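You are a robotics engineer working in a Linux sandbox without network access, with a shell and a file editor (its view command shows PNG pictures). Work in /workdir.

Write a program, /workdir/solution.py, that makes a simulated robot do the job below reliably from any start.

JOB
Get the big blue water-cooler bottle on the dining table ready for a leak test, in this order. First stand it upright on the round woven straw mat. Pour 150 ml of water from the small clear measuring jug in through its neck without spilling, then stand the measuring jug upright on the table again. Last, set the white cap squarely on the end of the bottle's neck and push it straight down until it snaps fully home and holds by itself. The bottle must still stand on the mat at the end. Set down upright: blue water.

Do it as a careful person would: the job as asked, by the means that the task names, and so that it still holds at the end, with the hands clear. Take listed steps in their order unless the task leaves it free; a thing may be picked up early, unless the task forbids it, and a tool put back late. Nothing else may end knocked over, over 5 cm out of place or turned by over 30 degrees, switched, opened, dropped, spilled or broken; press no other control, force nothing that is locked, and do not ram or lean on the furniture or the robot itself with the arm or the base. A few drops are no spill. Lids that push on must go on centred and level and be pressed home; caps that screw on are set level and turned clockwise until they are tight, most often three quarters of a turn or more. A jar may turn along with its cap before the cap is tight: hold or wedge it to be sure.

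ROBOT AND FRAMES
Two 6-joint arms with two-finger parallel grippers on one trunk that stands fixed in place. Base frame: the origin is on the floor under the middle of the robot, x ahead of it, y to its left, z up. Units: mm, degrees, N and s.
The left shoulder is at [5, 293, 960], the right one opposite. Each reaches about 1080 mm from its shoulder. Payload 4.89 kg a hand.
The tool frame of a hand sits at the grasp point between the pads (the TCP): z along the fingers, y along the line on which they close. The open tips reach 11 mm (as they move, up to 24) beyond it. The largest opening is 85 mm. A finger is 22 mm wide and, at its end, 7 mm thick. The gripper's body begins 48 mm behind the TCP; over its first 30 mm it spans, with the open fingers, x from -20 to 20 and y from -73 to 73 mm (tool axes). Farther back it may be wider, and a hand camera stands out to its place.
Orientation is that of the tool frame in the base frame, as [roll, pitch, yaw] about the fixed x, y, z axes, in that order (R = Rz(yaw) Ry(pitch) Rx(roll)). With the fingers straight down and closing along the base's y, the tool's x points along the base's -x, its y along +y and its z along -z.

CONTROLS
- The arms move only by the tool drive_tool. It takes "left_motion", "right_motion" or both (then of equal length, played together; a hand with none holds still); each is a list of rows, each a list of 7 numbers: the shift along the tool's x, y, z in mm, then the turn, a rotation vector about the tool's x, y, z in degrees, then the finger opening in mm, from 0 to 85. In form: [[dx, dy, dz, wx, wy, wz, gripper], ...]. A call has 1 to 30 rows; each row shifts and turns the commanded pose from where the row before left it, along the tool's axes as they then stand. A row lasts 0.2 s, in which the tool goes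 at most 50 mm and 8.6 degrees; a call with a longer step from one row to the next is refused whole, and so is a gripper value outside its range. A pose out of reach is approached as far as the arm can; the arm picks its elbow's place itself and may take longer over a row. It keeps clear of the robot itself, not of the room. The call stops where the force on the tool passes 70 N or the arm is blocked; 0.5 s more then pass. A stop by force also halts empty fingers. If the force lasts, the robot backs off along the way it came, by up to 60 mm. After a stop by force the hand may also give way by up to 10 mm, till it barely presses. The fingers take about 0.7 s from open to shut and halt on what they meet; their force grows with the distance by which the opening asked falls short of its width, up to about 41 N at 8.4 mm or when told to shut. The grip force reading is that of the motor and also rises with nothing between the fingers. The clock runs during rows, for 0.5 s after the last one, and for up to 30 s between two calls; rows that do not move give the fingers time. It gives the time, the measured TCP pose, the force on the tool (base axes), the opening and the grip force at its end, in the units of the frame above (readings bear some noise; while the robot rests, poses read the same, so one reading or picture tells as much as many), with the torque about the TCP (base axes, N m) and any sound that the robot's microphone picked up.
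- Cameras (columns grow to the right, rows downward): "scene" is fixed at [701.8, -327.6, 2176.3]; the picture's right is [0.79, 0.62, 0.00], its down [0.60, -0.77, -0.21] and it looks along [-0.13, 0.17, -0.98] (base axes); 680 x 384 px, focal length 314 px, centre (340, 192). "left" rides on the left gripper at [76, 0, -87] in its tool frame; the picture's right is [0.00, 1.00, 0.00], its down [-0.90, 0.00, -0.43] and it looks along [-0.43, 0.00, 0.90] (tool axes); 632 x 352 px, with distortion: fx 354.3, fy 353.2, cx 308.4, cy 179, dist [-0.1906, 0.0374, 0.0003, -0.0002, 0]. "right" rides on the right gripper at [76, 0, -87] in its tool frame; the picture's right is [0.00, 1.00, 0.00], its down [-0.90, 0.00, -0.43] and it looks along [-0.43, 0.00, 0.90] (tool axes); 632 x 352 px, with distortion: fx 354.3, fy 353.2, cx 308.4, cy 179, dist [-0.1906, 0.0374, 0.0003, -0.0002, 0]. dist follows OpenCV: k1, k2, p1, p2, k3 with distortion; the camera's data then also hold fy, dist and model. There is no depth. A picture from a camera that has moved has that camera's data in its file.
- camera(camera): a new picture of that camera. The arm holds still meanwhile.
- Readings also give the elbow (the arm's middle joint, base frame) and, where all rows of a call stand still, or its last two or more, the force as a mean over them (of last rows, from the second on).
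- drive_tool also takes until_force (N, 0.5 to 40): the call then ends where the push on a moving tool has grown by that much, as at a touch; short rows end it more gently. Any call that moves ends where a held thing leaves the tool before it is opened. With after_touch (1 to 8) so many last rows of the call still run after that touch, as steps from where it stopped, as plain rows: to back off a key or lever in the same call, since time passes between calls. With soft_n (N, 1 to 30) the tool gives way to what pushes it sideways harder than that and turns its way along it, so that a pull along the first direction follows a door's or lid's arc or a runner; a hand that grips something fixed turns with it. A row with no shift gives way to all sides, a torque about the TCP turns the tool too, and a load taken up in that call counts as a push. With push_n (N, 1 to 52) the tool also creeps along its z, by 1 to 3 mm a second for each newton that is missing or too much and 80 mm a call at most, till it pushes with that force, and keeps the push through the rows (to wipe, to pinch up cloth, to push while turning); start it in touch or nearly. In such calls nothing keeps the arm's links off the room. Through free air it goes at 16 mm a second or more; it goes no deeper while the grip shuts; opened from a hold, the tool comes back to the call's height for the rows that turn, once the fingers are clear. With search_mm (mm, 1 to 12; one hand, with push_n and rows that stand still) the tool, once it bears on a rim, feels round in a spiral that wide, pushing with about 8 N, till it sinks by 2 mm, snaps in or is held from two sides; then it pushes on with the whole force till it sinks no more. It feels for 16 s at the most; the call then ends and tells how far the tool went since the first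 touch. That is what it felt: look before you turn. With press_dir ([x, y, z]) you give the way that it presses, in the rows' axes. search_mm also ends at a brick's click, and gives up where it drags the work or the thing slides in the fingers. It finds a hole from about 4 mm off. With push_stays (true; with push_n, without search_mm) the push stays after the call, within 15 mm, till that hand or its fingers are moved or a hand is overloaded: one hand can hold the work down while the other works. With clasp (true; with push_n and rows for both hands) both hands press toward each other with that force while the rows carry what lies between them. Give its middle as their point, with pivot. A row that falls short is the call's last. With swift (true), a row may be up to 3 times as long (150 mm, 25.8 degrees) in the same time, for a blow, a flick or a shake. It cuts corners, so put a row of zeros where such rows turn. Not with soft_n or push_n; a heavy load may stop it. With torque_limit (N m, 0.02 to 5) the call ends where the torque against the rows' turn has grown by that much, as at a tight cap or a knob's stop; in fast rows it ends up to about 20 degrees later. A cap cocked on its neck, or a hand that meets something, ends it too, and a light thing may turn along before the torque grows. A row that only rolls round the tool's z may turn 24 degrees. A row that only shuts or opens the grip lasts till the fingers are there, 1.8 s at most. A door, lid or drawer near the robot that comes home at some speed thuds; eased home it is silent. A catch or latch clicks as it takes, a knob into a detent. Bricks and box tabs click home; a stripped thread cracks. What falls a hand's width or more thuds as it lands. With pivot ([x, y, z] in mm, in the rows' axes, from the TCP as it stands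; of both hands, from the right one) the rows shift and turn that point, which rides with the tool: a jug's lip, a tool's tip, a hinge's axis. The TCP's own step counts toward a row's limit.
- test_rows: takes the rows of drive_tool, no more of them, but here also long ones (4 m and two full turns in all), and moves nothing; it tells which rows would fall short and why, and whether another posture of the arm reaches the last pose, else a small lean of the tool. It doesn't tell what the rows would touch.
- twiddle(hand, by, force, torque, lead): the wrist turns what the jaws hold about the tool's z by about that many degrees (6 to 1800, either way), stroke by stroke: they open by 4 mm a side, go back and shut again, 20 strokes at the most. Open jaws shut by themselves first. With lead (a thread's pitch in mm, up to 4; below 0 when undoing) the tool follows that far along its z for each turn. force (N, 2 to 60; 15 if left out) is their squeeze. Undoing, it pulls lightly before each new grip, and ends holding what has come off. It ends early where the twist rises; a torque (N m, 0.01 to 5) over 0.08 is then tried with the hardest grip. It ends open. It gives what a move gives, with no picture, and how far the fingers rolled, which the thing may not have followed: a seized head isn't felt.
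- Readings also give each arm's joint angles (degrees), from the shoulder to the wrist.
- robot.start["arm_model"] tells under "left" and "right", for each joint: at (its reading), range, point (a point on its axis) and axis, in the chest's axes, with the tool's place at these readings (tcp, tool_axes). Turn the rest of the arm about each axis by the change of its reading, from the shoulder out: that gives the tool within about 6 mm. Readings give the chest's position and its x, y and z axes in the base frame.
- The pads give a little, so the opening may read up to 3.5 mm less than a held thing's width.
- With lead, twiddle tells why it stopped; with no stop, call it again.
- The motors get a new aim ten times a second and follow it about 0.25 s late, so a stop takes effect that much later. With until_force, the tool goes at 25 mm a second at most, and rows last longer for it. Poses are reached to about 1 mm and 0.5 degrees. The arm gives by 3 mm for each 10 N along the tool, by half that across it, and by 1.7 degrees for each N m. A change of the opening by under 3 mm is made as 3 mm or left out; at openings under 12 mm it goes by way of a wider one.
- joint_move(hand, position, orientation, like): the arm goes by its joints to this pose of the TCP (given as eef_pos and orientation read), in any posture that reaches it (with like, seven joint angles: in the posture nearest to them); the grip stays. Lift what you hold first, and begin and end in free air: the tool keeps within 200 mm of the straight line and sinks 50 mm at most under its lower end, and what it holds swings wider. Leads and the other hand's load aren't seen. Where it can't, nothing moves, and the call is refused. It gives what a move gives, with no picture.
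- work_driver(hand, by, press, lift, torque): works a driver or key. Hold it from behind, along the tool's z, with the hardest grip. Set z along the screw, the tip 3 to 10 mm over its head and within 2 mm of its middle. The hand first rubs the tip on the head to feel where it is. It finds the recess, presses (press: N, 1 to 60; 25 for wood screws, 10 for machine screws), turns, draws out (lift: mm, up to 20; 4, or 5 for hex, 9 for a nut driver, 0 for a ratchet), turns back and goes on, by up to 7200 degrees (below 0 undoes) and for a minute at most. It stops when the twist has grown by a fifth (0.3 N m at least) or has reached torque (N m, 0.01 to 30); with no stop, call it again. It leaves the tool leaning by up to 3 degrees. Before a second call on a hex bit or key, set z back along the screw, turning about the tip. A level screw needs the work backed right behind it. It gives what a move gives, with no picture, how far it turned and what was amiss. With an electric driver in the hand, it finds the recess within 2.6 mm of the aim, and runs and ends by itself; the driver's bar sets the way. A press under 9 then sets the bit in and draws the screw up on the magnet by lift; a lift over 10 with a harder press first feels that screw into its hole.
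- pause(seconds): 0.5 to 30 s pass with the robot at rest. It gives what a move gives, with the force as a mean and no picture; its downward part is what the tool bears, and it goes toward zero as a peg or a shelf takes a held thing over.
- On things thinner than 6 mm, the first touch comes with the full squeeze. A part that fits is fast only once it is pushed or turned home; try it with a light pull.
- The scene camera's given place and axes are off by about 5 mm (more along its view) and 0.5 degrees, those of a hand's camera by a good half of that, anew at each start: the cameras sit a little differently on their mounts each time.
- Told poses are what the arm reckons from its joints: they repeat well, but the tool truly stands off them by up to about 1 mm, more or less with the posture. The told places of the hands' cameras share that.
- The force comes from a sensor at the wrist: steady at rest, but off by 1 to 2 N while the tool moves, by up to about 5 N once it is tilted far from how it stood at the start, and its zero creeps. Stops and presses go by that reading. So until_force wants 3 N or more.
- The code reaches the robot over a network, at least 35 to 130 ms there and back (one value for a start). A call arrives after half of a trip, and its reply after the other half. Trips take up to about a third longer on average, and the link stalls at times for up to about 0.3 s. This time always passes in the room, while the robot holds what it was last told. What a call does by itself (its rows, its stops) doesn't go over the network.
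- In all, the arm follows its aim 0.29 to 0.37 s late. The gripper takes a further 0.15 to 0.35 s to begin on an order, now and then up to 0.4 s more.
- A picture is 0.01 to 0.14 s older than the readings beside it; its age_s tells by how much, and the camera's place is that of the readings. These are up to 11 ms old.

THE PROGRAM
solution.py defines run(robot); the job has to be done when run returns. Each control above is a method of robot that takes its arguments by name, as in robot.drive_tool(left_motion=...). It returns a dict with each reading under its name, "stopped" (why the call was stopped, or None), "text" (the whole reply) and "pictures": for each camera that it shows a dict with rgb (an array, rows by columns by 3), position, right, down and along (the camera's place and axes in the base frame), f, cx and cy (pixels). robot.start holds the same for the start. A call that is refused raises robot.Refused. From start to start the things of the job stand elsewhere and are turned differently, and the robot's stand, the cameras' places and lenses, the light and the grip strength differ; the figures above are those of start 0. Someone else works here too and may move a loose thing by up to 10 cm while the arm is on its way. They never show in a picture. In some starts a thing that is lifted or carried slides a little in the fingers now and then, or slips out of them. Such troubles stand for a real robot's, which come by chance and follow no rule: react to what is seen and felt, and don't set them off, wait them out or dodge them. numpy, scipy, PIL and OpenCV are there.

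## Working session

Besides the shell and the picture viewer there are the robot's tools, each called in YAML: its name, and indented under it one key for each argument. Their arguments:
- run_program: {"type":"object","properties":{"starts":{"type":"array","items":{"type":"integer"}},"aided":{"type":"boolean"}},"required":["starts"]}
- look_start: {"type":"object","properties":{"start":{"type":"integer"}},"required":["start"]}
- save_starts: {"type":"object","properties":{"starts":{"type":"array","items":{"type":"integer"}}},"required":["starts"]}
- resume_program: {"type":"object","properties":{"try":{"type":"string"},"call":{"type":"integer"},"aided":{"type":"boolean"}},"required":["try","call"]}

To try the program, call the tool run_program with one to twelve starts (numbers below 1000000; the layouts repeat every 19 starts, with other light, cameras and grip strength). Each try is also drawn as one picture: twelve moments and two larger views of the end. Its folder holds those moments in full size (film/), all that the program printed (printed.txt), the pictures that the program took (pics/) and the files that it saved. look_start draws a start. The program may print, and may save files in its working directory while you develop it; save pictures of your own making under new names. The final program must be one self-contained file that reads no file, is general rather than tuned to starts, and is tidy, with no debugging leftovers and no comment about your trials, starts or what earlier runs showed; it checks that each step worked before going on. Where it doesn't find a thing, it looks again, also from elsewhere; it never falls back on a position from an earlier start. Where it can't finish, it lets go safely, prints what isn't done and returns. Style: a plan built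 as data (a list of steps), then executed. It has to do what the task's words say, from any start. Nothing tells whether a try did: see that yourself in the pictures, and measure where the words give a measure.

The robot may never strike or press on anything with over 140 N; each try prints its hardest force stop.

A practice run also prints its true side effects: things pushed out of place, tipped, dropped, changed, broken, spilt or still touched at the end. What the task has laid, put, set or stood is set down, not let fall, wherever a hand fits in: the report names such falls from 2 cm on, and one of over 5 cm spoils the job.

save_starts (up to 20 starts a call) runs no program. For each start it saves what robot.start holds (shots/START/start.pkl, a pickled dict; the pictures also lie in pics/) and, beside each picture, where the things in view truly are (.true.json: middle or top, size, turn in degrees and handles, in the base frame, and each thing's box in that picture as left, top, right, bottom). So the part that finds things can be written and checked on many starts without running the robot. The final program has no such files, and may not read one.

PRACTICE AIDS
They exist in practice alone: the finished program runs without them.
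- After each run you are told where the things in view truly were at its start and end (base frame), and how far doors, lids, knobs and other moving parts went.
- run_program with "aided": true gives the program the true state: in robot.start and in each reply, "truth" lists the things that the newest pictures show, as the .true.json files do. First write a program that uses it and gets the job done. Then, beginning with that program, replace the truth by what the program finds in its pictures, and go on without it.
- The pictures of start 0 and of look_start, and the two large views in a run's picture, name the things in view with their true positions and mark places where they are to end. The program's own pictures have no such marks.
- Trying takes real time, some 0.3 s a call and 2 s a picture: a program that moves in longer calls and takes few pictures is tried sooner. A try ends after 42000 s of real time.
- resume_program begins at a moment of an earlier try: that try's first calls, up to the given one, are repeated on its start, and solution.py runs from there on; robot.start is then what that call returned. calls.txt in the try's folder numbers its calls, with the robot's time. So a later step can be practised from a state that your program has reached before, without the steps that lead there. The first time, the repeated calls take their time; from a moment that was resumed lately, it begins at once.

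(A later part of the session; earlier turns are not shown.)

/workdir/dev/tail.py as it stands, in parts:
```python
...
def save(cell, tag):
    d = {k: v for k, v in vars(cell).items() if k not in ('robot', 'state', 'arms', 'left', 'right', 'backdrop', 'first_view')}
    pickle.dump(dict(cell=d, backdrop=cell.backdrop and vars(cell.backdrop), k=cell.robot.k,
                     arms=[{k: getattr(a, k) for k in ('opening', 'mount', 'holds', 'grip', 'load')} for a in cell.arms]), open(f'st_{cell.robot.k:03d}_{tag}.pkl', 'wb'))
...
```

```bash
cd /workdir; cat dev/p5_job.py | sed -n 420,900p
```

```text
    arm.set_down(TABLE)
    cell.handle += bearing(arm.held[:3, 0]) - cell.lip
    arm.release(83)


# ---------------------------------------------------------------- pouring

LIP = np.array([RIM_RADIUS, 0, JUG_HEIGHT])
# A flow (ml/s) that neither dribbles nor spreads wider than the neck, and the water's height over the lip at it.
FLOW, HEAD = 34.0, 5.5
# What still runs out (ml) while the jug is tipped back.
RUN_ON = 6.0
# The lip's place short of the neck's middle, and the gap between the jug's wall and the neck's rim.
LIP_SHORT, WALL_GAP = 5.0, 4.0
# A shortfall (ml) that is surely more than the error of measuring.
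SHORTFALL = 22.0


def volume_under(level):
    """Millilitres in the upright jug, filled to this height above its foot."""
    return math.pi * (bore(level) ** 3 - bore(JUG_FLOOR) ** 3) / BORE_TAPER / 3000


def tilt_for(volume, head):
    """The tilt at which so much water stands this high above the jug's lip."""
    tilts = np.radians(np.arange(100, 20, -0.5))[:, None]
    slices = np.linspace(JUG_FLOOR, JUG_HEIGHT, 243)
    edge = bore(JUG_HEIGHT) + ((slices - JUG_HEIGHT) * np.cos(tilts) - head) / np.sin(tilts)
    u = np.clip(edge / bore(slices), -1, 1)
    wet = bore(slices) ** 2 * (np.arccos(u) - u * np.sqrt(1 - u * u))
    return np.interp(volume, wet.mean(1) * (JUG_HEIGHT - JUG_FLOOR) / 1000, np.degrees(tilts[:, 0]))


def tipped(neck, yaw, tilt):
    """The jug's pose with its lip just over the neck and its wall clear of the neck's rim."""
    over = WALL_GAP + (NECK_RADIUS - LIP_SHORT) / math.tan(math.radians(np.clip(tilt + SAG, 40, 90)))
    R = turn(UP, yaw) @ turn([0, 1, 0], tilt)
    return pose(neck + UP * over - heading(yaw) * LIP_SHORT - R @ LIP, R)


def pouring(cell, tilt, shift=(0, 0, 0)):
    """The left tool's pose for that."""
    return moved(tipped(cell.neck, cell.pour_yaw, tilt), shift) @ np.linalg.inv(cell.left.grip)


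def water_owed(cell):
    return cell.rest is None or cell.volume - cell.rest > SHORTFALL


def way_to_neck(cell):
    """From upright beside the bottle, up and over to its neck, tilting well short of pouring."""
    ready, ways = min(tilt_for(cell.volume, 0) - 9, 58), []

    def beside(share, off, out, up):
        return pouring(cell, ready * share, heading(cell.pour_yaw - off) * out + UP * up)

    for start, off in itertools.product(((90, 190, 70), (70, 230, 0), (45, 290, -130), (35, 310, -210)), (90, 60, 38)):
        way = [beside(0, *start), beside(0.7, off, 170, 40), beside(1, max(off, 70), 85, 24), beside(1, 0, 0, 22)]
        path = np.concatenate([between(a, b, 3)[:-1] for a, b in zip(way, way[1:])] + [way[-1:]])
        ways.append((path, (90 - off) / 500))
    return cell.left.best(ways, cell.posts(), enough=14.0)


def bring_jug(cell):
    """Bring the jug's lip over the neck, and see from the side how the jug now sits in the fingers."""
    arm = cell.left
    way = way_to_neck(cell)
    if way is None:
        raise Trouble("there is no way to the neck with the jug")
    cell.way_in = way
    arm.travel(way[0], cell.posts(), 150, 30)
    neck_view(cell)
    arm.follow(way[1:], 120, 18)
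    arm.check_hold()
    picture, jug = neck_view(cell), arm.held
    picture.rgb -= cell.backdrop.rgb * np.median((picture.rgb + 5) / (cell.backdrop.rgb + 5))
    pinch, sag = arm.tool[:3, 3], turn(jug[:3, 1], SAG)
    guess = pose(pinch - sag @ pinch, sag) @ moved(jug, -jug[:3, 2] * 16)
    slip = find_motion(picture, None, jug_outline(guess, picture.eye), pinch, jug[:3, [0, 2, 1]].T, (5, 28, 2))
    if slip is None:
        cell.right.shun()
        raise Trouble("the jug is not seen over the neck", watch_neck)
    slid = apply(slip @ guess, LIP) - apply(jug, LIP)
    arm.grip = np.linalg.inv(arm.tool) @ moved(jug, slid)
    if np.linalg.norm(slid) > SLIDE_ROOM:
        raise Trouble("the jug has slid far in the fingers")


def pour(cell):
    """Tip the jug about its lip in one steady sweep, up to the tilt that leaves the right rest in it."""
    arm = cell.left
    brink = tilt_for(cell.volume, 0) - 4
    arm.line(pouring(cell, brink), 40, 10)
    arm.check_hold()
    if cell.rest is None:
        cell.rest = cell.volume - POUR_ML
    rows = min(round((cell.volume - cell.rest) / FLOW / 0.2), 24)
    steady = tilt_for(np.linspace(cell.volume, cell.rest + RUN_ON, rows + 1), HEAD)
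    tilts = [*np.linspace(brink, steady[0], 4)[1:-1], *steady, steady[-1] - 8, steady[-1] - 16]
    stopped = arm.drive(arm.rows_through([pouring(cell, tilt) for tilt in tilts]))["stopped"]
    if stopped:
        raise Trouble(f"the pour was stopped: {stopped}")


def check_amount(cell):
    """The jug must stand on the table again, with as much less water in it as was to be poured."""
    gauge_water(cell)
    print(f"About {POUR_ML + cell.rest - cell.volume:.0f} ml have been poured.")
    if water_owed(cell):
        raise Trouble("too little was poured", take_jug)


# ---------------------------------------------------------------- the cap

CAP_GRIP_HEIGHT = 24.0
# How far the cap slides down over the neck; how far shut fingers reach beyond the TCP, and their width.
CAP_DEPTH, FINGERTIPS, FINGER_WIDTH = 28.0, 24.0, 22.0
# How readily the arm gives along the tool's axes; a push that allows for it has no sideways part.
GIVE = (0.5, 0.5, 1.0)
# How clearances are reckoned with the fingers round the cap on the table.
AT_CAP = dict(load=NO_LOAD, opening=OPENINGS["cap"], floor=GRASP_FLOOR)


def cap_grasps(foot, axis, leeway):
    """Paths in to the cap and up with it; the closed end is the better one to take."""
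    if abs(axis[2]) < 0.5:
        middle, off = foot + UP * CAP_RADIUS, CAP_GRIP_HEIGHT - CAP_HEIGHT / 2
        tools = [(pose(middle + end * off, aim(bearing(-end), down, flip=True)), rank + (down - 55) / 150)
                 for rank, end in enumerate((axis, -axis)) for down in (55, 65)]
    else:
        height, dips = CAP_GRIP_HEIGHT, [(45, False), (58, False)]
        if axis[2] < 0:
            height, dips = CAP_GRIP_HEIGHT + 5, [(35, False), (25, False), (55, True), (65, True)]
        tools = [(pose(foot + UP * height, aim(yaw, *dip)), abs(yaw) / 300 + rank / 11.5)
                 for yaw in range(-leeway, leeway + 1, 15) for rank, dip in enumerate(dips)]
    return [(np.array([backed(tool, 65), tool, moved(tool, UP * 90)]), penalty) for tool, penalty in tools]


def seek_cap(cell):
    """Find the cap that has left the fingers (on the neck, below the hand or anywhere), and see how it lies."""
    if cell.cap_axis is None and cell.lookout is not None and cap_is_on(cell):
        raise Trouble("it has slid down over the neck", press_cap)
    if cell.cap_axis is None and not cell.see(cell.left.view(), "cap"):
        cell.survey("cap")
    cell.home_in(cell.left, "cap", lambda: views_of(cell.place["cap"] + UP * CAP_HEIGHT, 0, (90, 70, 55), 215))


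def by_closed_end(arm):
    return arm.grip[2, 2] < 0


def take_cap(cell):
    """Pick the cap up by its closed end; if only its open end can be taken, first lay it down another way."""
    arm = cell.left
    if cell.fallen("cap"):
        seek_cap(cell)
    for _ in range(3):
        path = cell.reach_for(arm, "cap", lambda: cap_grasps(cell.place["cap"], cell.cap_axis, 180), cell.see_cap)
        arm.feel_along(path[:2])
        across, ahead = arm.tool[:3, 1:3].T
        frame = cap_frame(cell.place["cap"], unit(cell.cap_axis - across * (cell.cap_axis @ across)), ahead)
        if cell.fallen("cap"):
            cell.place["cap"] = cell.cap_home
        arm.grasp("cap", frame)
        arm.shift(UP * 90, 150)
        arm.check_hold()
        if by_closed_end(arm):
            return
        put_cap(cell)
    raise Trouble("the cap cannot be taken by its closed end")


def cap_held_at(cell, foot, yaw):
    """The left tool's pose that holds the cap level with its foot at this point."""
    return pose(foot, turn(UP, yaw)) @ np.linalg.inv(cell.left.grip)


def way_down(arm, frame):
    """The path that puts the held cap down in this frame and leaves it."""
    tool = frame @ np.linalg.inv(arm.grip)
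    return np.array([moved(tool, UP * 90), tool, backed(tool, 65)])


def turning_place(cell):
    """The frame in which the cap, held by its open end, can be laid down and then taken by the closed one."""
    arm, posts = cell.left, cell.posts()
    for foot in bare_spots(cell, cell.first_view, "cap", 65):
        for axis in heading(np.arange(0, 360, 30)):
            frame = cap_frame(foot, axis, -UP)
            if all(arm.rate(path, posts, 40.0, **AT_CAP) > 0.9
                   for path in (way_down(arm, frame), cap_grasps(foot, axis, 0)[0][0])):
                return frame
    raise Trouble("there is no place to turn the cap over")


def put_cap(cell):
    """Stand the cap at its place, or lay it on its side if it is held by its open end."""
    arm, upright = cell.left, by_closed_end(cell.left)
    frames = ([cap_frame(cell.place["cap"], UP, ahead) for ahead in heading(np.arange(-105, 106, 15))]
              if upright else [turning_place(cell)])
    path = arm.best([(way_down(arm, frame), 0) for frame in frames], cell.posts(), **AT_CAP)
    if path is None:
        raise Trouble("the cap's place is out of reach")
    frame = path[1] @ arm.grip
    arm.travel(path[0], cell.posts())
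    arm.check_hold()
    arm.set_down(frame[2, 3])
    cell.note_cap((at(apply(frame, UP * CAP_HEIGHT / 2), TABLE), frame[:3, 2]))
    if upright:
        cell.cap_home = None
    arm.release(65)


def bring_cap(cell):
    """Hold the cap level above the neck."""
    arm = cell.left
    tools = [cap_held_at(cell, cell.neck, yaw) for yaw in range(-105, 46, 15)]
    path = arm.best([(np.array([moved(tool, UP * 40), moved(tool, -UP * CAP_DEPTH)]), 0) for tool in tools],
                    cell.posts(bottle=cell.place["bottle"] - UP * 60), load=NO_LOAD, opening=2 * CAP_RADIUS)
    if path is None:
        raise Trouble("the neck is out of reach with the cap")
    arm.travel(path[0], cell.posts())
    arm.check_hold()


def sight_cap(cell):
    """See how the cap sits in the fingers: from the side, and along that line of sight with the hand's own camera."""
    arm = cell.left
    side, own, width = neck_view(cell), arm.view(masked=False), arm.read("width")
    cap = arm.held
    slip = find_motion(side, "pale", cap_outline(squeezed(cap, width), side.eye), arm.tool[:3, 3],
                       (side.axes[0], UP, cap[:3, 1]), (9, 14, 12))
    if slip is None:
        cell.right.shun()
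        raise Trouble("the cap is not seen over the neck", watch_neck)
    cap = slip @ cap
    rim = ring(UP * CAP_HEIGHT, CAP_RADIUS, 120)
    far_rim = apply(squeezed(cap, width), rim[rim[:, 0, 0] > 10])
    slip = find_motion(own, "pale", far_rim, cap[:3, 3], (cap[:3, 1], cap[:3, 0], UP), (5, 10, 0.5))
    if slip is not None:
        sight = np.cross(UP, side.axes[0])
        cap = moved(cap, sight * ((slip @ cap - cap)[:3, 3] @ sight))
    arm.grip = np.linalg.inv(arm.tool) @ cap


def cap_is_on(cell):
    """Whether the side view shows the cap level and right down on the neck of the upright bottle."""
    picture, foot = side_view(cell), cell.neck - UP * CAP_DEPTH
    motion = find_motion(picture, "pale", cap_outline(pose(foot), picture.eye), foot,
                         (picture.axes[0], UP, np.cross(UP, picture.axes[0])), (9, 14, 9))
    across, _ = picture.project(foot + UP * 10 + picture.axes[0] * np.linspace(-22, 22, 12)[:, None])
    now, bare = (np.median(sample(view.layers("pale", 2.0)[0], across)) for view in (picture, cell.backdrop))
    if motion is None or now < 1.5 * bare:
        return False
    seen = apply(motion, foot)
    return gap(seen, foot) < 9 and abs(seen[2] - foot[2]) < 4.5 and motion[2, 2] > 0.996


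def seat_cap(cell):
    """Lower the cap over the neck, feeling round if it bears on the rim, and let go of it."""
    arm = cell.left

    def down():
        return arm.held[2, 3] < cell.neck[2] - CAP_DEPTH + 6

    for aside in ([0, 0, 0], [0, 2.5, 0], [0, -2.5, 0], [2.5, 0, 0]):
        sight_cap(cell)
        arm.line(cap_held_at(cell, cell.neck + UP * 5 + aside, bearing(arm.held[:3, 0])), 80)
        for force in (4.0, 6.0):
            if not down():
                arm.touch_down(CAP_DEPTH + 8, force, 3.0)
        if not down():
            arm.push_down(6, 2, search_mm=7)
        arm.check_hold()
        if down():
            arm.release(60)
            return
        arm.shift(UP * (cell.neck[2] + 40 - arm.held[2, 3]), 60)
    raise Trouble("the cap does not go over the neck", gauge_neck)


def press_cap(cell):
    """Push the seated cap straight down with the shut fingertips until it is heard to snap home."""
    arm = cell.left
    if not cap_is_on(cell):
        raise Trouble("the cap does not sit squarely on the neck")
    top, choices = cell.neck + UP * (CAP_HEIGHT - CAP_DEPTH), []
    for yaw, down in itertools.product(range(-105, 46, 15), (90, 65, 55, 45)):
        R = aim(yaw, down)
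        tool = pose(top - R @ [0 if down == 90 else -FINGER_WIDTH / 2, 0, FINGERTIPS], R)
        choices.append((np.array([moved(tool, UP * 40), tool]), (90 - down) / 100))
    path = arm.best(choices, cell.posts(bottle=None), opening=0)
    if path is None:
        raise Trouble("the cap cannot be pushed from above")
    arm.travel(path[0], cell.posts())
    arm.opening = 0.0
    arm.line(moved(path[1], UP * 10), 100)
    met = arm.touch_down(18, 4.0, 3.0)
    for force, rows in ((32, 6), (52, 12)):
        if met and not cell.snapped:
            arm.push_down(force, rows, GIVE)
    arm.follow([path[0], moved(path[0], heading(bearing(arm.kin.base - top)) * 130)], 150)
    if not cell.snapped:
        raise Trouble("the cap was not heard to snap")


def check_result(cell):
    if not cap_is_on(cell):
        raise Trouble("the cap is not seen home on the upright bottle")


# ---------------------------------------------------------------- the plan

Step = collections.namedtuple("Step", "aim action retry_from wanted", defaults=[lambda cell: True])

PLAN = [
    Step("find the things", find_things, find_things),
    Step("true the left camera", true_camera, true_camera),
    Step("make room for the bottle", make_room, make_room),
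    Step("stand the bottle on the mat", place_bottle, place_bottle, off_mat),
    Step("check the bottle on the mat", gauge_neck, place_bottle),
    Step("set a camera beside the neck", watch_neck, gauge_neck),
    Step("measure the water in the jug", gauge_water, gauge_water, water_owed),
    Step("take the jug", take_jug, gauge_water, water_owed),
    Step("bring the jug to the neck", bring_jug, gauge_water, water_owed),
    Step("pour 150 ml into the bottle", pour, gauge_water, water_owed),
    Step("stand the jug on the table", put_jug, check_amount, lambda cell: cell.left.holds == "jug"),
    Step("check the amount poured", check_amount, check_amount),
    Step("take the cap", take_cap, take_cap),
    Step("bring the cap to the neck", bring_cap, take_cap),
    Step("set the cap on the neck", seat_cap, take_cap),
    Step("press the cap home", press_cap, press_cap),
    Step("check the capped bottle", check_result, press_cap),
]
ATTEMPTS = 5
PUT_DOWN = {"bottle": put_bottle, "jug": put_jug, "cap": put_cap}


def let_go(cell):
    """Put down what the hands hold, or open them and draw back where they have lost it; tell whether they are free."""
    for arm, _ in itertools.product(cell.arms, range(3)):
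        try:
            if arm.holds and arm.holding():
                PUT_DOWN[arm.holds](cell)
            elif arm.holds:
                if arm.holds == "cap":
                    cell.cap_axis, cell.cap_home = None, cell.place["cap"]
                if arm.held[2, 3] < TABLE + 200:
                    cell.place[arm.holds] = at(arm.held[:3, 3], TABLE)
                arm.release(110 if arm.holds == "bottle" else 70)
        except (Trouble, cell.robot.Refused) as trouble:
            print(f"Trouble in letting go: {trouble}.")
    return not any(arm.holds for arm in cell.arms)


def run(robot):
    cell, actions = Cell(robot), [step.action for step in PLAN]
    setbacks, index = collections.Counter(), 0
    while index < len(PLAN):
        step = PLAN[index]
        try:
            if step.wanted(cell):
                step.action(cell)
            index += 1
        except (Trouble, robot.Refused) as trouble:
            print(f"Could not {step.aim}: {trouble}.")
            setbacks[step.aim] += 1
            if not let_go(cell) or setbacks[step.aim] == ATTEMPTS:
                print("Not done: " + "; ".join(later.aim for later in PLAN[index:]) + ".")
                return
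            index = actions.index(getattr(trouble, "back_to", None) or step.retry_from)
    print("The bottle stands on the mat, filled and capped.")
```

```bash
cd /workdir; python3 -c "
from PIL import Image
import glob
fs=['078_left','080_left','082_left','092_right','093_right','099_right']
ims=[Image.open(f'runs/062_start1036/pics/{f}.png') for f in fs]
W,H=ims[0].size
m=Image.new('RGB',(W*2,H*3))
for i,im in enumerate(ims): m.paste(im,((i%2)*W,(i//2)*H))
m.save('/tmp/m1036.png')
"; grep -n "def cap_is_on" -A32 dev/p4_find.py dev/p3_vision.py | head -80
```

```text
(no output)
```

View /tmp/m1036.png

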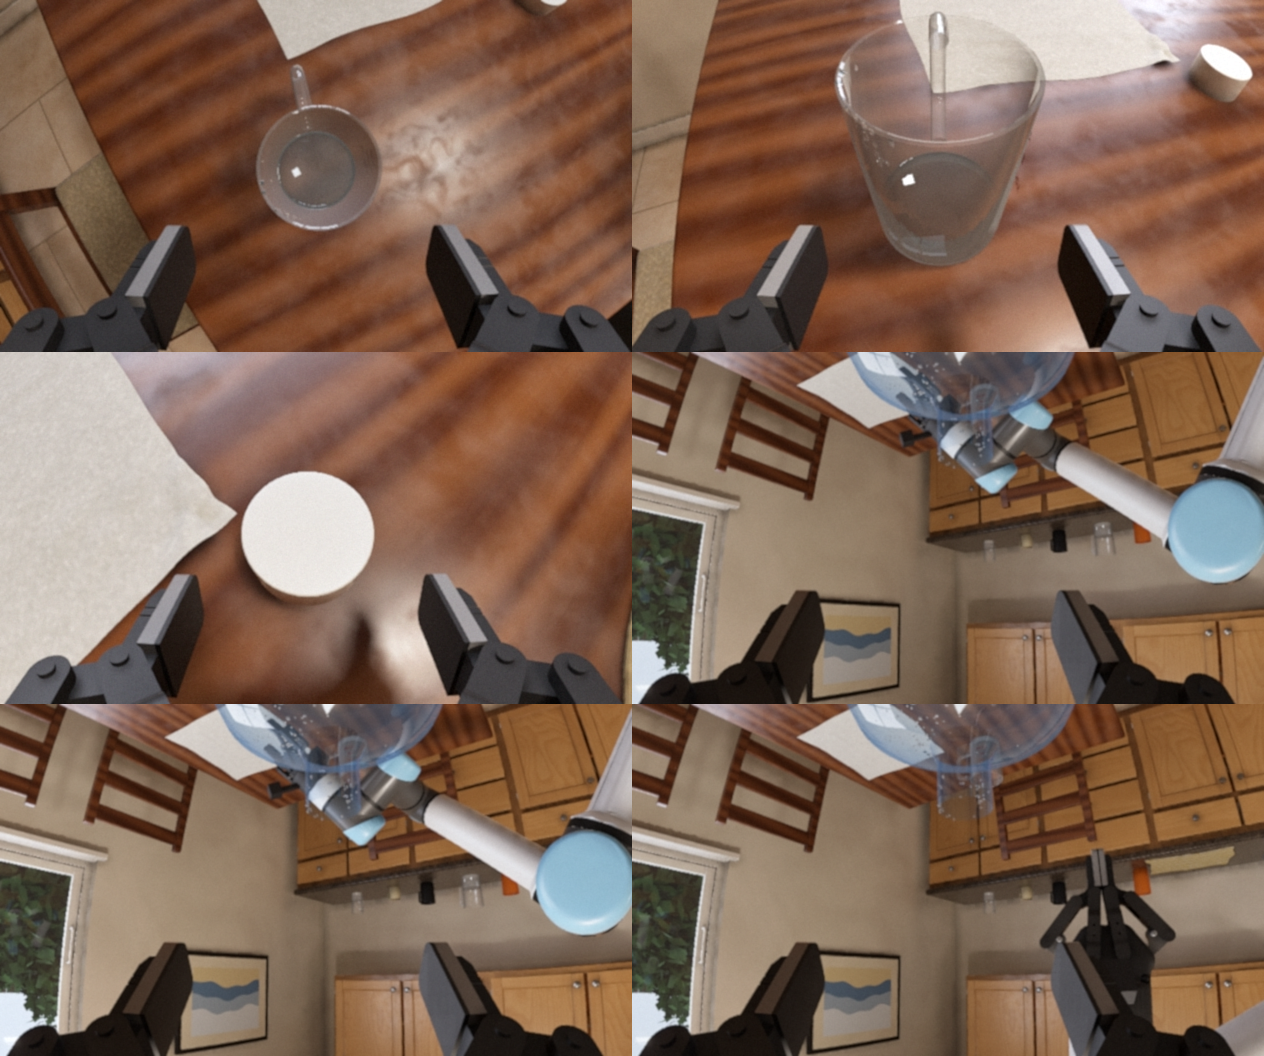

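```bash
cd /workdir; python3 -c "
from PIL import Image, ImageDraw
ns=[1029,1030,1031,1032,1033,1034,1035,1037,1038]
m=Image.new('RGB',(1536,5*216))
for i,n in enumerate(ns):
    im=Image.open(f'runs/062_start{n}/film.png').convert('RGB')
    im=im.crop((0,620,1280,980)).resize((768,216))
    ImageDraw.Draw(im).text((4,4),str(n),fill=(255,255,0))
    m.paste(im,((i%2)*768,(i//2)*216))
m.save('/tmp/ends062.png')
"; cat dev/p2_motion.py | sed -n '/^class Arm/,$p'
```

```text
class Arm:
    """One arm: its readings, its clearance from the room and its moves."""

    def __init__(self, cell, hand):
        self.cell, self.hand = cell, hand
        self.kin = Kinematics(cell.robot.start, hand)
        self.opening = 85.0
        self.mount = np.zeros(6)
        self.shunned = []
        self.holds, self.grip, self.load = None, None, NO_LOAD

    def read(self, name):
        return np.array(self.cell.state[f"{self.hand}_{name}"], float)

    @property
    def tool(self):
        axes = Rotation.from_euler("xyz", self.read("orientation"), degrees=True).as_matrix()
        return pose(self.read("eef_pos"), axes)

    @property
    def joints(self):
        q = self.kin.joints(self.tool)
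        return np.delete(self.read("joint angles"), 2)[None] if np.isnan(q).any() else q

    @property
    def held(self):
        """The pose of the held thing's foot."""
        return self.tool @ self.grip

    @property
    def other(self):
        return next(arm for arm in self.cell.arms if arm is not self)

    def balls(self, q, opening=None, load=None):
        """Centres and radii of balls that wrap the arm, the hand and what it holds."""
        T, corners = self.kin.forward(q)
        centres, radii = [], []
        for i, (radius, count, jut) in enumerate(LINKS):
            s = np.linspace(-jut, 1, count)[None, :, None]
            centres.append(corners[:, i, None] * (1 - s) + corners[:, i + 1, None] * s)
            radii += [radius] * count
        local = np.vstack([HAND_BALLS, finger_balls(self.opening if opening is None else opening),
                           self.load if load is None else load])
        centres.append(np.einsum("nij,kj->nki", T[:, :3, :3], local[:, :3]) + T[:, None, :3, 3])
        return np.concatenate(centres, 1), np.concatenate([radii, local[:, 3]])

    def room(self, q, posts, opening=None, load=None, alone=False, floor=TABLE):
        """Least clearance along a joint path from the table, the posts and the other arm."""
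        centres, radii = self.balls(q, opening, load)
        room = room_around(centres, radii, posts, floor).min()
        if not alone:
            theirs, their_radii = self.other.balls(self.other.joints)
            apart = np.linalg.norm(centres[:, :, None] - theirs[0], axis=-1) - radii[:, None] - their_radii
            room = min(room, apart.min() - 15)
        return room

    def rate(self, poses, posts, enough=30.0, **how):
        """How comfortably the tool passes these poses: below zero it cannot, one is all one needs."""
        q = self.kin.joints(poses)
        ease = self.kin.ease(q)
        if ease <= 0:
            return -1.0
        return min(math.sqrt(ease / 30.0), self.room(q, posts, **how) / enough, 1.0)

    def drive(self, rows, **options):
        rows = [[float(v) for v in row] for row in rows]
        return self.cell.note(self.cell.robot.drive_tool(**{f"{self.hand}_motion": rows}, **options))

    def rows_through(self, poses):
        rows, A = [], self.tool
        for B in poses:
            step = np.linalg.inv(A) @ B
            rows.append([*step[:3, 3], *Rotation.from_matrix(step[:3, :3]).as_rotvec(degrees=True), self.opening])
            A = B
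        return rows

    def follow(self, path, speed=220.0, spin=38.0):
        """Lead the tool along a path of poses, starting and ending gently (mm/s, degrees/s)."""
        path = np.concatenate([self.tool[None], np.asarray(path).reshape(-1, 4, 4)])
        turns = Rotation.from_matrix(path[:, :3, :3])
        steps = (turns[:-1].inv() * turns[1:]).as_rotvec()
        time = np.maximum(np.linalg.norm(np.diff(path[:, :3, 3], axis=0), axis=1) / speed,
                          np.degrees(np.linalg.norm(steps, axis=1)) / spin)
        time = np.concatenate([[0], np.cumsum(time + 1e-6)])
        calls = math.ceil(time[-1] / 4.6)
        share = time[-1] / calls
        pace = np.ones(math.ceil(share / 0.2) + 5)
        for i, slow in enumerate((0.15, 0.5, 0.85)):
            pace[i] = pace[-1 - i] = slow
        for call in range(calls):
            ticks = share * (call + np.cumsum(pace) / pace.sum())
            k = np.clip(np.searchsorted(time, ticks) - 1, 0, len(steps) - 1)
            s = ((ticks - time[k]) / (time[k + 1] - time[k]))[:, None]
            poses = np.tile(np.eye(4), (len(k), 1, 1))
            poses[:, :3, :3] = (turns[k] * Rotation.from_rotvec(steps[k] * s)).as_matrix()
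            poses[:, :3, 3] = path[k, :3, 3] * (1 - s) + path[k + 1, :3, 3] * s
            stopped = self.drive(self.rows_through(poses))["stopped"]
            if stopped:
                raise Trouble(f"the {self.hand} arm was stopped: {stopped}")
            if np.linalg.norm(self.tool[:3, 3] - poses[-1, :3, 3]) > 25:
                raise Trouble(f"the {self.hand} arm fell short of its way")

    def line(self, goal, speed=150.0, spin=30.0):
        self.follow(goal, speed, spin)

    def shift(self, by, speed=150.0):
        self.follow(moved(self.tool, by), speed)

    def route(self, goal, posts):
        """A clear joint path to a pose: straight if possible, else over one or two postures in between."""
        start, end = self.joints[0], self.kin.joints(goal)[0]
        if np.isnan(end).any():
            return None
        need = min(35.0, self.room(start, posts) - 3, self.room(end, posts) - 3)
        chance = np.random.default_rng(0)
        detours = [[]]
        for spread in (8, 16, 30):
            for shares in ([0.5], [0.1], [0.9], [0.15, 0.85]):
                detours += [[start + (end - start) * s + chance.normal(0, spread, 4) @ SWERVES for s in shares]
                            for _ in range(25)]
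        ways = sorted((np.array([start, *via, end]) for via in detours),
                      key=lambda way: np.linalg.norm(np.diff(way, axis=0), axis=1).sum())
        ease = min(5.0, self.kin.ease(start[None]) - 1, self.kin.ease(end[None]) - 1)
        for way in ways:
            q = np.concatenate([np.linspace(a, b, 2 + int(np.abs(b - a)[:5].max() / 3 + abs(b - a)[5] / 10))
                                for a, b in zip(way, way[1:])])
            if self.kin.ease(q) >= ease and self.room(q, posts, alone=True) >= need and self.room(q, posts) >= need:
                return q
        return None

    def travel(self, goal, posts, speed=230.0, spin=40.0):
        q = self.route(goal, posts)
        if q is None:
            raise Trouble(f"no clear way for the {self.hand} arm")
        path = self.kin.forward(q)[0]
        if self.holds == "jug":
            lean = np.cross(path[:, :3, :3] @ self.grip[:3, 2], UP)
            path[:, :3, :3] = Rotation.from_rotvec(lean).as_matrix() @ path[:, :3, :3]
        self.follow(path, speed, spin)

    def park(self, posts):
        self.travel(self.kin.forward([-25, -5, 65, 70, 90, 60])[0][0], posts)

    def jaws(self, opening):
        self.opening = float(opening)
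        self.drive([[0, 0, 0, 0, 0, 0, opening]])
        return float(self.read("width"))

    def creep(self, path, force):
        """Lead the tool slowly along a path of poses; tell whether the hand or the arm met something."""
        poses = [self.tool]
        for goal in path:
            steps = 1 + int(np.linalg.norm((goal - poses[-1])[:3, 3]) / 12)
            poses += list(between(poses[-1], goal, min(steps, 30 // len(path)))[1:])
        reply = self.drive(self.rows_through(poses[1:]), until_force=force)
        return bool(reply["stopped"]) or "leant on" in reply["text"]

    def feel_along(self, path):
        """Bring the open fingers round a thing; it is trouble if they meet anything."""
        start = self.tool
        if self.creep(path, 9.0):
            self.line(start, 60)
            self.shun()
            raise Trouble(f"the {self.hand} hand met something on its way")

    def push_down(self, force, rows, give=1.0, **options):
        down = unit(self.tool[:3, :3].T @ -UP * give)
        self.drive([[0, 0, 0, 0, 0, 0, self.opening]] * rows, push_n=force, press_dir=down.tolist(), **options)

    def touch_down(self, reach, force, step):
        """Lower the tool until it meets something; tell whether it did."""
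        count = min(30, math.ceil(reach / step))
        down = self.tool[:3, :3].T @ -UP * reach / count
        return bool(self.drive([[*down, 0, 0, 0, self.opening]] * count, until_force=force)["stopped"])

    def grasp(self, name, foot):
        """Shut the fingers on a thing whose foot has this pose; `grip` is that pose in the tool frame."""
        self.holds, self.grip = name, np.linalg.inv(self.tool) @ foot
        self.load = np.column_stack([apply(self.grip, LOADS[name][:, :3]), LOADS[name][:, 3]])
        self.jaws(SQUEEZES[name])
        while self.opening > WIDTHS[name][0] and self.flutters():
            self.jaws(self.opening - 3)
        self.check_hold()

    def flutters(self):
        """Whether the fingers fail to come to rest on what they hold."""
        width, force = self.read("width"), self.read("grip_force")
        self.cell.note(self.cell.robot.pause(seconds=0.5))
        return abs(self.read("width") - width) > 0.8 or abs(self.read("grip_force") - force) > 3

    def holding(self):
        """Whether the fingers still grip the thing; they need a moment to settle after it has slid."""
        least, most = WIDTHS[self.holds]

        def gripped():
            return least < self.read("width") < most and self.read("grip_force") > 1.5

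        if not gripped():
            self.cell.note(self.cell.robot.pause(seconds=1.0))
        return gripped()

    def check_hold(self):
        if not self.holding():
            raise Trouble(f"the {self.holds} is not between the fingers")

    def release(self, back):
        """Open the fingers, and draw them back by so far."""
        opening = OPENINGS[self.holds]
        self.holds, self.grip, self.load = None, None, NO_LOAD
        self.jaws(opening)
        self.line(backed(self.tool, back), 200)

    def set_down(self, height):
        """Lower the held thing until a top at about this height bears it."""
        def over():
            return self.held[2, 3] - height

        if over() > 50:
            self.shift(-UP * (over() - 36), 180)
        for _ in range(5):
            before = over()
            self.touch_down(max(before, 0) + 5, 5.0, 3.0)
            if over() < 3.5 or before - over() < 1.5:
                return

    def view(self, masked=True):
        """A picture of the hand's camera; if masked, the part where the fingers may show is left out of fits."""
        data = self.cell.robot.camera(camera=self.hand)["pictures"][self.hand]
        return Picture(data, self.mount, float(self.read("width")) if masked else None)

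    def shun(self):
        """Remember that this pose was of no use, so that the next look or approach is made from elsewhere."""
        self.shunned.append(self.tool)

    def best(self, choices, posts, **how):
        """The easiest of several paths (arrays of poses), each given with a penalty; None if none is clear."""
        here = self.joints[0]

        def merit(choice):
            path, penalty = choice
            rate = self.rate(path, posts, **how)
            penalty += any(np.allclose(path[0, :3], tool[:3], atol=[0.25, 0.25, 0.25, 60]) for tool in self.shunned)
            return rate - penalty - np.abs(self.kin.joints(path[0]) - here).max() / 900 if rate > 0.35 else -np.inf

        merits = [merit(choice) for choice in choices]
        return choices[int(np.argmax(merits))][0] if max(merits) > -np.inf else None


def viewpoint(target, yaw, down, distance, flip=False):
    """Tool pose whose camera looks at a point from this heading, dip and distance."""
    R = aim(yaw, down + (CAMERA_DIP if flip else -CAMERA_DIP), flip)
    return pose(np.asarray(target) - aim(yaw, down)[:, 2] * distance - R @ CAMERA_AT, R)


def backed(tool, distance):
    """A tool pose drawn back along its fingers."""
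    return moved(tool, -tool[:3, 2] * distance)
```

View /tmp/ends062.png

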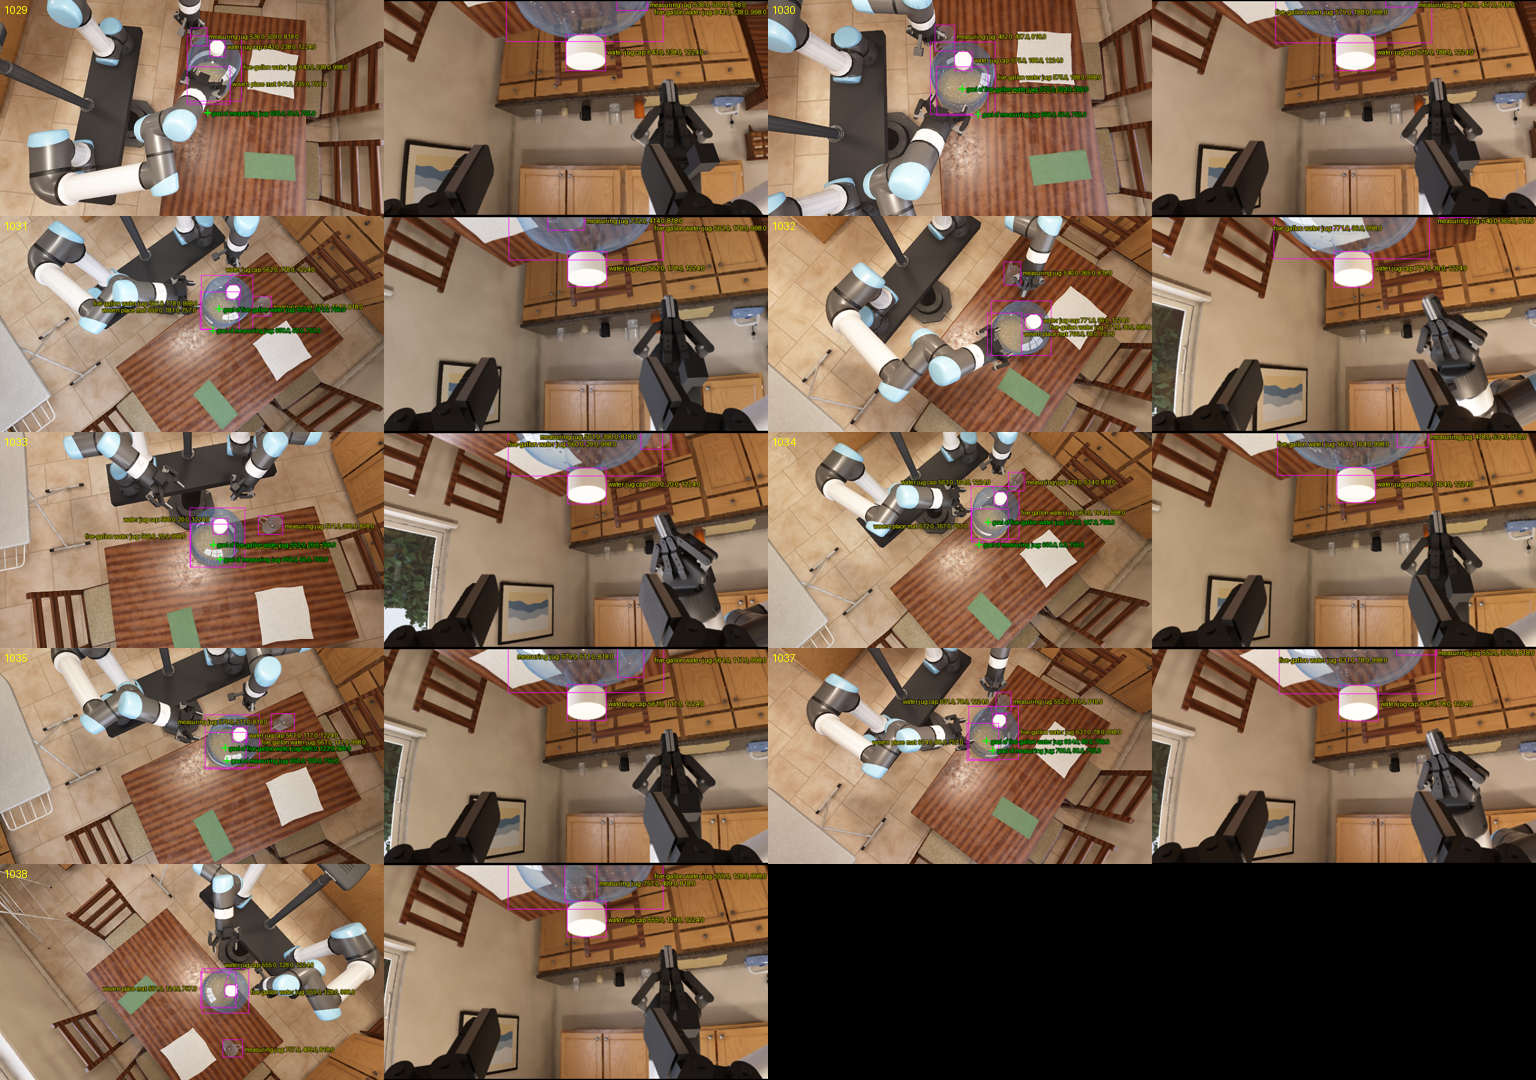

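```bash
cd /workdir; cat dev/ana/replay.py; sed -n '/^class Picture/,/^def fit/p' dev/p3_vision.py; grep -n "def find_motion" -A32 dev/p*.py | cut -d- -f3- | head -60
```

```text
class Picture:
    """A picture with its camera's geometry; `opening` tells where a hand camera's fingers hide the view."""

    def __init__(self, data, mount=np.zeros(6), opening=None):
        self.rgb = np.asarray(data["rgb"], np.float32)
        u, _, v = np.linalg.svd([data["right"], data["down"], data["along"]])
        self.told = np.array(data["position"], float), u @ v
        self.focal = np.array([data["f"], data.get("fy", data["f"])], float)
        self.middle = np.array([data["cx"], data["cy"]], float)
        self.dist = np.array(data.get("dist", np.zeros(5)), float)
        self.opening = opening
        self.remount(mount)

    def remount(self, mount):
        """Correct the told camera pose by a shift and a turn along its own axes."""
        eye, axes = self.told
        self.eye = eye + mount[:3] @ axes
        self.axes = Rotation.from_rotvec(mount[3:], degrees=True).as_matrix() @ axes

    def project(self, points):
        """Pixels of points, and whether the picture can show them."""
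        q = (points - self.eye) @ self.axes.T
        depth = np.maximum(q[..., 2], 1.0)
        x, y = q[..., 0] / depth, q[..., 1] / depth
        k1, k2, p1, p2, k3 = self.dist
        r = x * x + y * y
        bulge = 1 + r * (k1 + r * (k2 + r * k3))
        uv = np.stack([x * bulge + 2 * p1 * x * y + p2 * (r + 2 * x * x),
                       y * bulge + 2 * p2 * x * y + p1 * (r + 2 * y * y)], -1) * self.focal + self.middle
        shown = (r < 2.5) & (uv > 3).all(-1) & (uv < np.array(self.rgb.shape[1::-1]) - 4).all(-1)
        if self.opening is not None:
            shown &= (y < 0.08) | (np.abs(x) < self.opening / 270 - 0.03) | (depth < 95)
        return uv, shown

    def layers(self, tint, blur):
        """The picture as one tint, or with no tint as its three colours."""
        colours = np.moveaxis(self.rgb, 2, 0)
        return [cv2.GaussianBlur(layer, (0, 0), blur) for layer in ([TINTS[tint](*colours)] if tint else colours)]

    def trace(self, outline):
        """Pixels of an outline, their outward normals and whether they are shown."""
        uv, shown = self.project(outline)
        along, out = uv[..., 1, :] - uv[..., 0, :], uv[..., 2, :] - uv[..., 0, :]
        normal = unit(along[..., ::-1] * [1, -1] + 1e-9)
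        return uv[..., 0, :], normal * np.sign((normal * out).sum(-1, keepdims=True)), shown[..., 0]


def sample(layer, uv):
    return ndimage.map_coordinates(layer, [uv[..., 1], uv[..., 0]], order=1, mode="nearest")


def outline_of(points, along, outward):
    """An outline: each point with a step along it and a step out of the thing."""
    return np.stack(np.broadcast_arrays(points, points + along, points + outward), -2)


def ring(centre, radius, count=72):
    """Outline of a level circle."""
    out = heading(np.arange(count) * 360 / count)
    return outline_of(np.asarray(centre)[..., None, :] + out * np.asarray(radius)[..., None], np.cross(UP, out), out)


def contour(foot, profile, eye, count=72):
    """Outline of an upright round body with a (radius, height) profile, as seen from above it."""
    out = heading(np.arange(count) * 360 / count)
    radius, height = np.asarray(profile, float).T
    foot = np.asarray(foot)[..., None, :]
    toward = ((eye - foot) * out).sum(-1, keepdims=True)
    k = np.argmax((radius - toward) / np.maximum(eye[2] - foot[..., 2:] - height, 1), -1)
    return outline_of(foot + out * radius[k, None] + UP * height[k, None], np.cross(UP, out), out)


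def flanks(foot, radius, heights, eye):
    """Outline of an upright tube as seen from its side; the radius may differ with the height."""
    foot = np.asarray(foot)[..., None, :]
    radius = np.tile(np.broadcast_to(radius, len(heights)), 2)[:, None]
    toward = (eye - foot) * [1, 1, 0]
    near = radius / np.linalg.norm(toward, axis=-1, keepdims=True)
    sides = np.repeat([[-1.0], [1.0]], len(heights), 0)
    out = unit(toward) * near + sides * np.cross(UP, unit(toward)) * np.sqrt(1 - np.minimum(near, 0.99) ** 2)
    return outline_of(foot + out * radius + UP * np.tile(heights, 2)[:, None], UP, out)


def support(picture, outlines, tint, enough, width=2.0):
    """For each outline, from -1 to 1: how much of it has more of a tint just inside than just outside."""
    layer, = picture.layers(tint, width * 0.6)
    uv, normal, shown = picture.trace(outlines)
    step = sample(layer, uv - normal * width) - sample(layer, uv + normal * width)
    return (np.clip(step / enough, -1, 1) * shown).sum(-1) / np.maximum(shown.sum(-1), shown.shape[-1] * 0.45)


def alignment(picture, outlines, blur=1.0):
    """For each outline, from -1 to 1: how much of it runs along an edge of any colour."""
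    slopes = np.array([np.gradient(layer) for layer in picture.layers(None, 0.9)])
    down, right = slopes[:, 0], slopes[:, 1]
    cos, sin, power = (cv2.GaussianBlur(layer.sum(0), (0, 0), blur)
                       for layer in (right ** 2 - down ** 2, 2 * right * down, right ** 2 + down ** 2))
    power += 3 * np.median(power)
    uv, normal, shown = picture.trace(outlines)
    nx, ny = normal[..., 0], normal[..., 1]
    along = sample(cos / power, uv) * (nx * nx - ny * ny) + sample(sin / power, uv) * 2 * nx * ny
    return (along * shown).sum(-1) / np.maximum(shown.sum(-1), shown.shape[-1] * 0.45)


def edges(picture, outline, layers, reach):
    """Where a tint falls (or the colour changes) most steeply across an outline: pixels, normals and weights."""
    uv, normal, shown = picture.trace(outline)
    offsets = np.arange(-reach - 1, reach + 1.1, 0.25)
    across = np.array([sample(layer, uv[:, None] + normal[:, None] * offsets[:, None]) for layer in layers])
    fall = across[..., :-8] - across[..., 8:]
    fall = fall[0] if len(layers) == 1 else np.linalg.norm(fall, axis=0)
    offsets = offsets[4:-4]
    best = np.argmax(fall * (1 - 0.3 * (offsets / reach) ** 2), 1)
    steep = fall[np.arange(len(fall)), best]
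    weight = np.maximum(fall - 0.6 * steep[:, None], 0) * (np.abs(offsets - offsets[best, None]) <= 1.5) + 1e-12
    steep = np.maximum(steep, 0) * shown * (np.abs(offsets[best]) < reach)
    trust = np.sqrt(np.minimum(steep / (np.percentile(steep, 70) + 1e-9), 1))
    return uv + normal * (weight @ offsets / weight.sum(1))[:, None], normal, trust


def fit(views, guess, spread, reaches=(5, 3, 2), blur=0.9):
dev/p4_find.py:234:def find_motion(picture, tint, outline, pivot, axes, reach):
    """How a thing has moved from where its outline is expected, as a motion in the room; or None.

    It may have slid along the first two of `axes`, and swung about the third at `pivot`, by up to `reach`.
    """
    def motions(amounts):
        T = np.tile(np.eye(4), (len(amounts), 1, 1))
        T[:, :3, :3] = Rotation.from_rotvec(amounts[:, 2:] * axes[2], degrees=True).as_matrix()
        T[:, :3, 3] = pivot - T[:, :3, :3] @ pivot + amounts[:, :2] @ np.array(axes[:2])
        return T

    def posed(amounts):
        return np.array([apply(T, outline) for T in motions(amounts)])

    counts = 13, max(15, round(reach[1])), 7
    grid = np.array(list(itertools.product(*[np.linspace(-r, r, n) for r, n in zip(reach, counts)])))
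    outlines = posed(grid)
    score = alignment(picture, outlines, 2.0)
    if tint:
        score = (score + support(picture, outlines, tint, 0.3, 3.0)) / 2
    best = np.argmax(score - 0.03 * np.linalg.norm(grid / reach, axis=1))
    amounts, share = fit([(picture, tint, lambda p: posed(p[None])[0])], grid[best], np.array(reach) / 2, (4, 3, 2))
    return motions(amounts[None])[0] if score[best] > (0.25 if share > 0.45 else 0.65) else None


def bare_wood(picture, places, radius):
    """Which of these places have nothing but bare table top around them."""
    red, green, blue = picture.layers(None, 1.0)
    wood = np.float32(red > 1.33 * green) * (red > 1.5 * blue)
    around = ring(places, np.array([0.5, 1.0])[:, None, None] * radius, 16)[..., 0, :]
    uv, shown = picture.project(around)
    return (sample(wood, uv) * shown).mean((0, 2)) > 0.97cat: dev/ana/replay.py: No such file or directory
```

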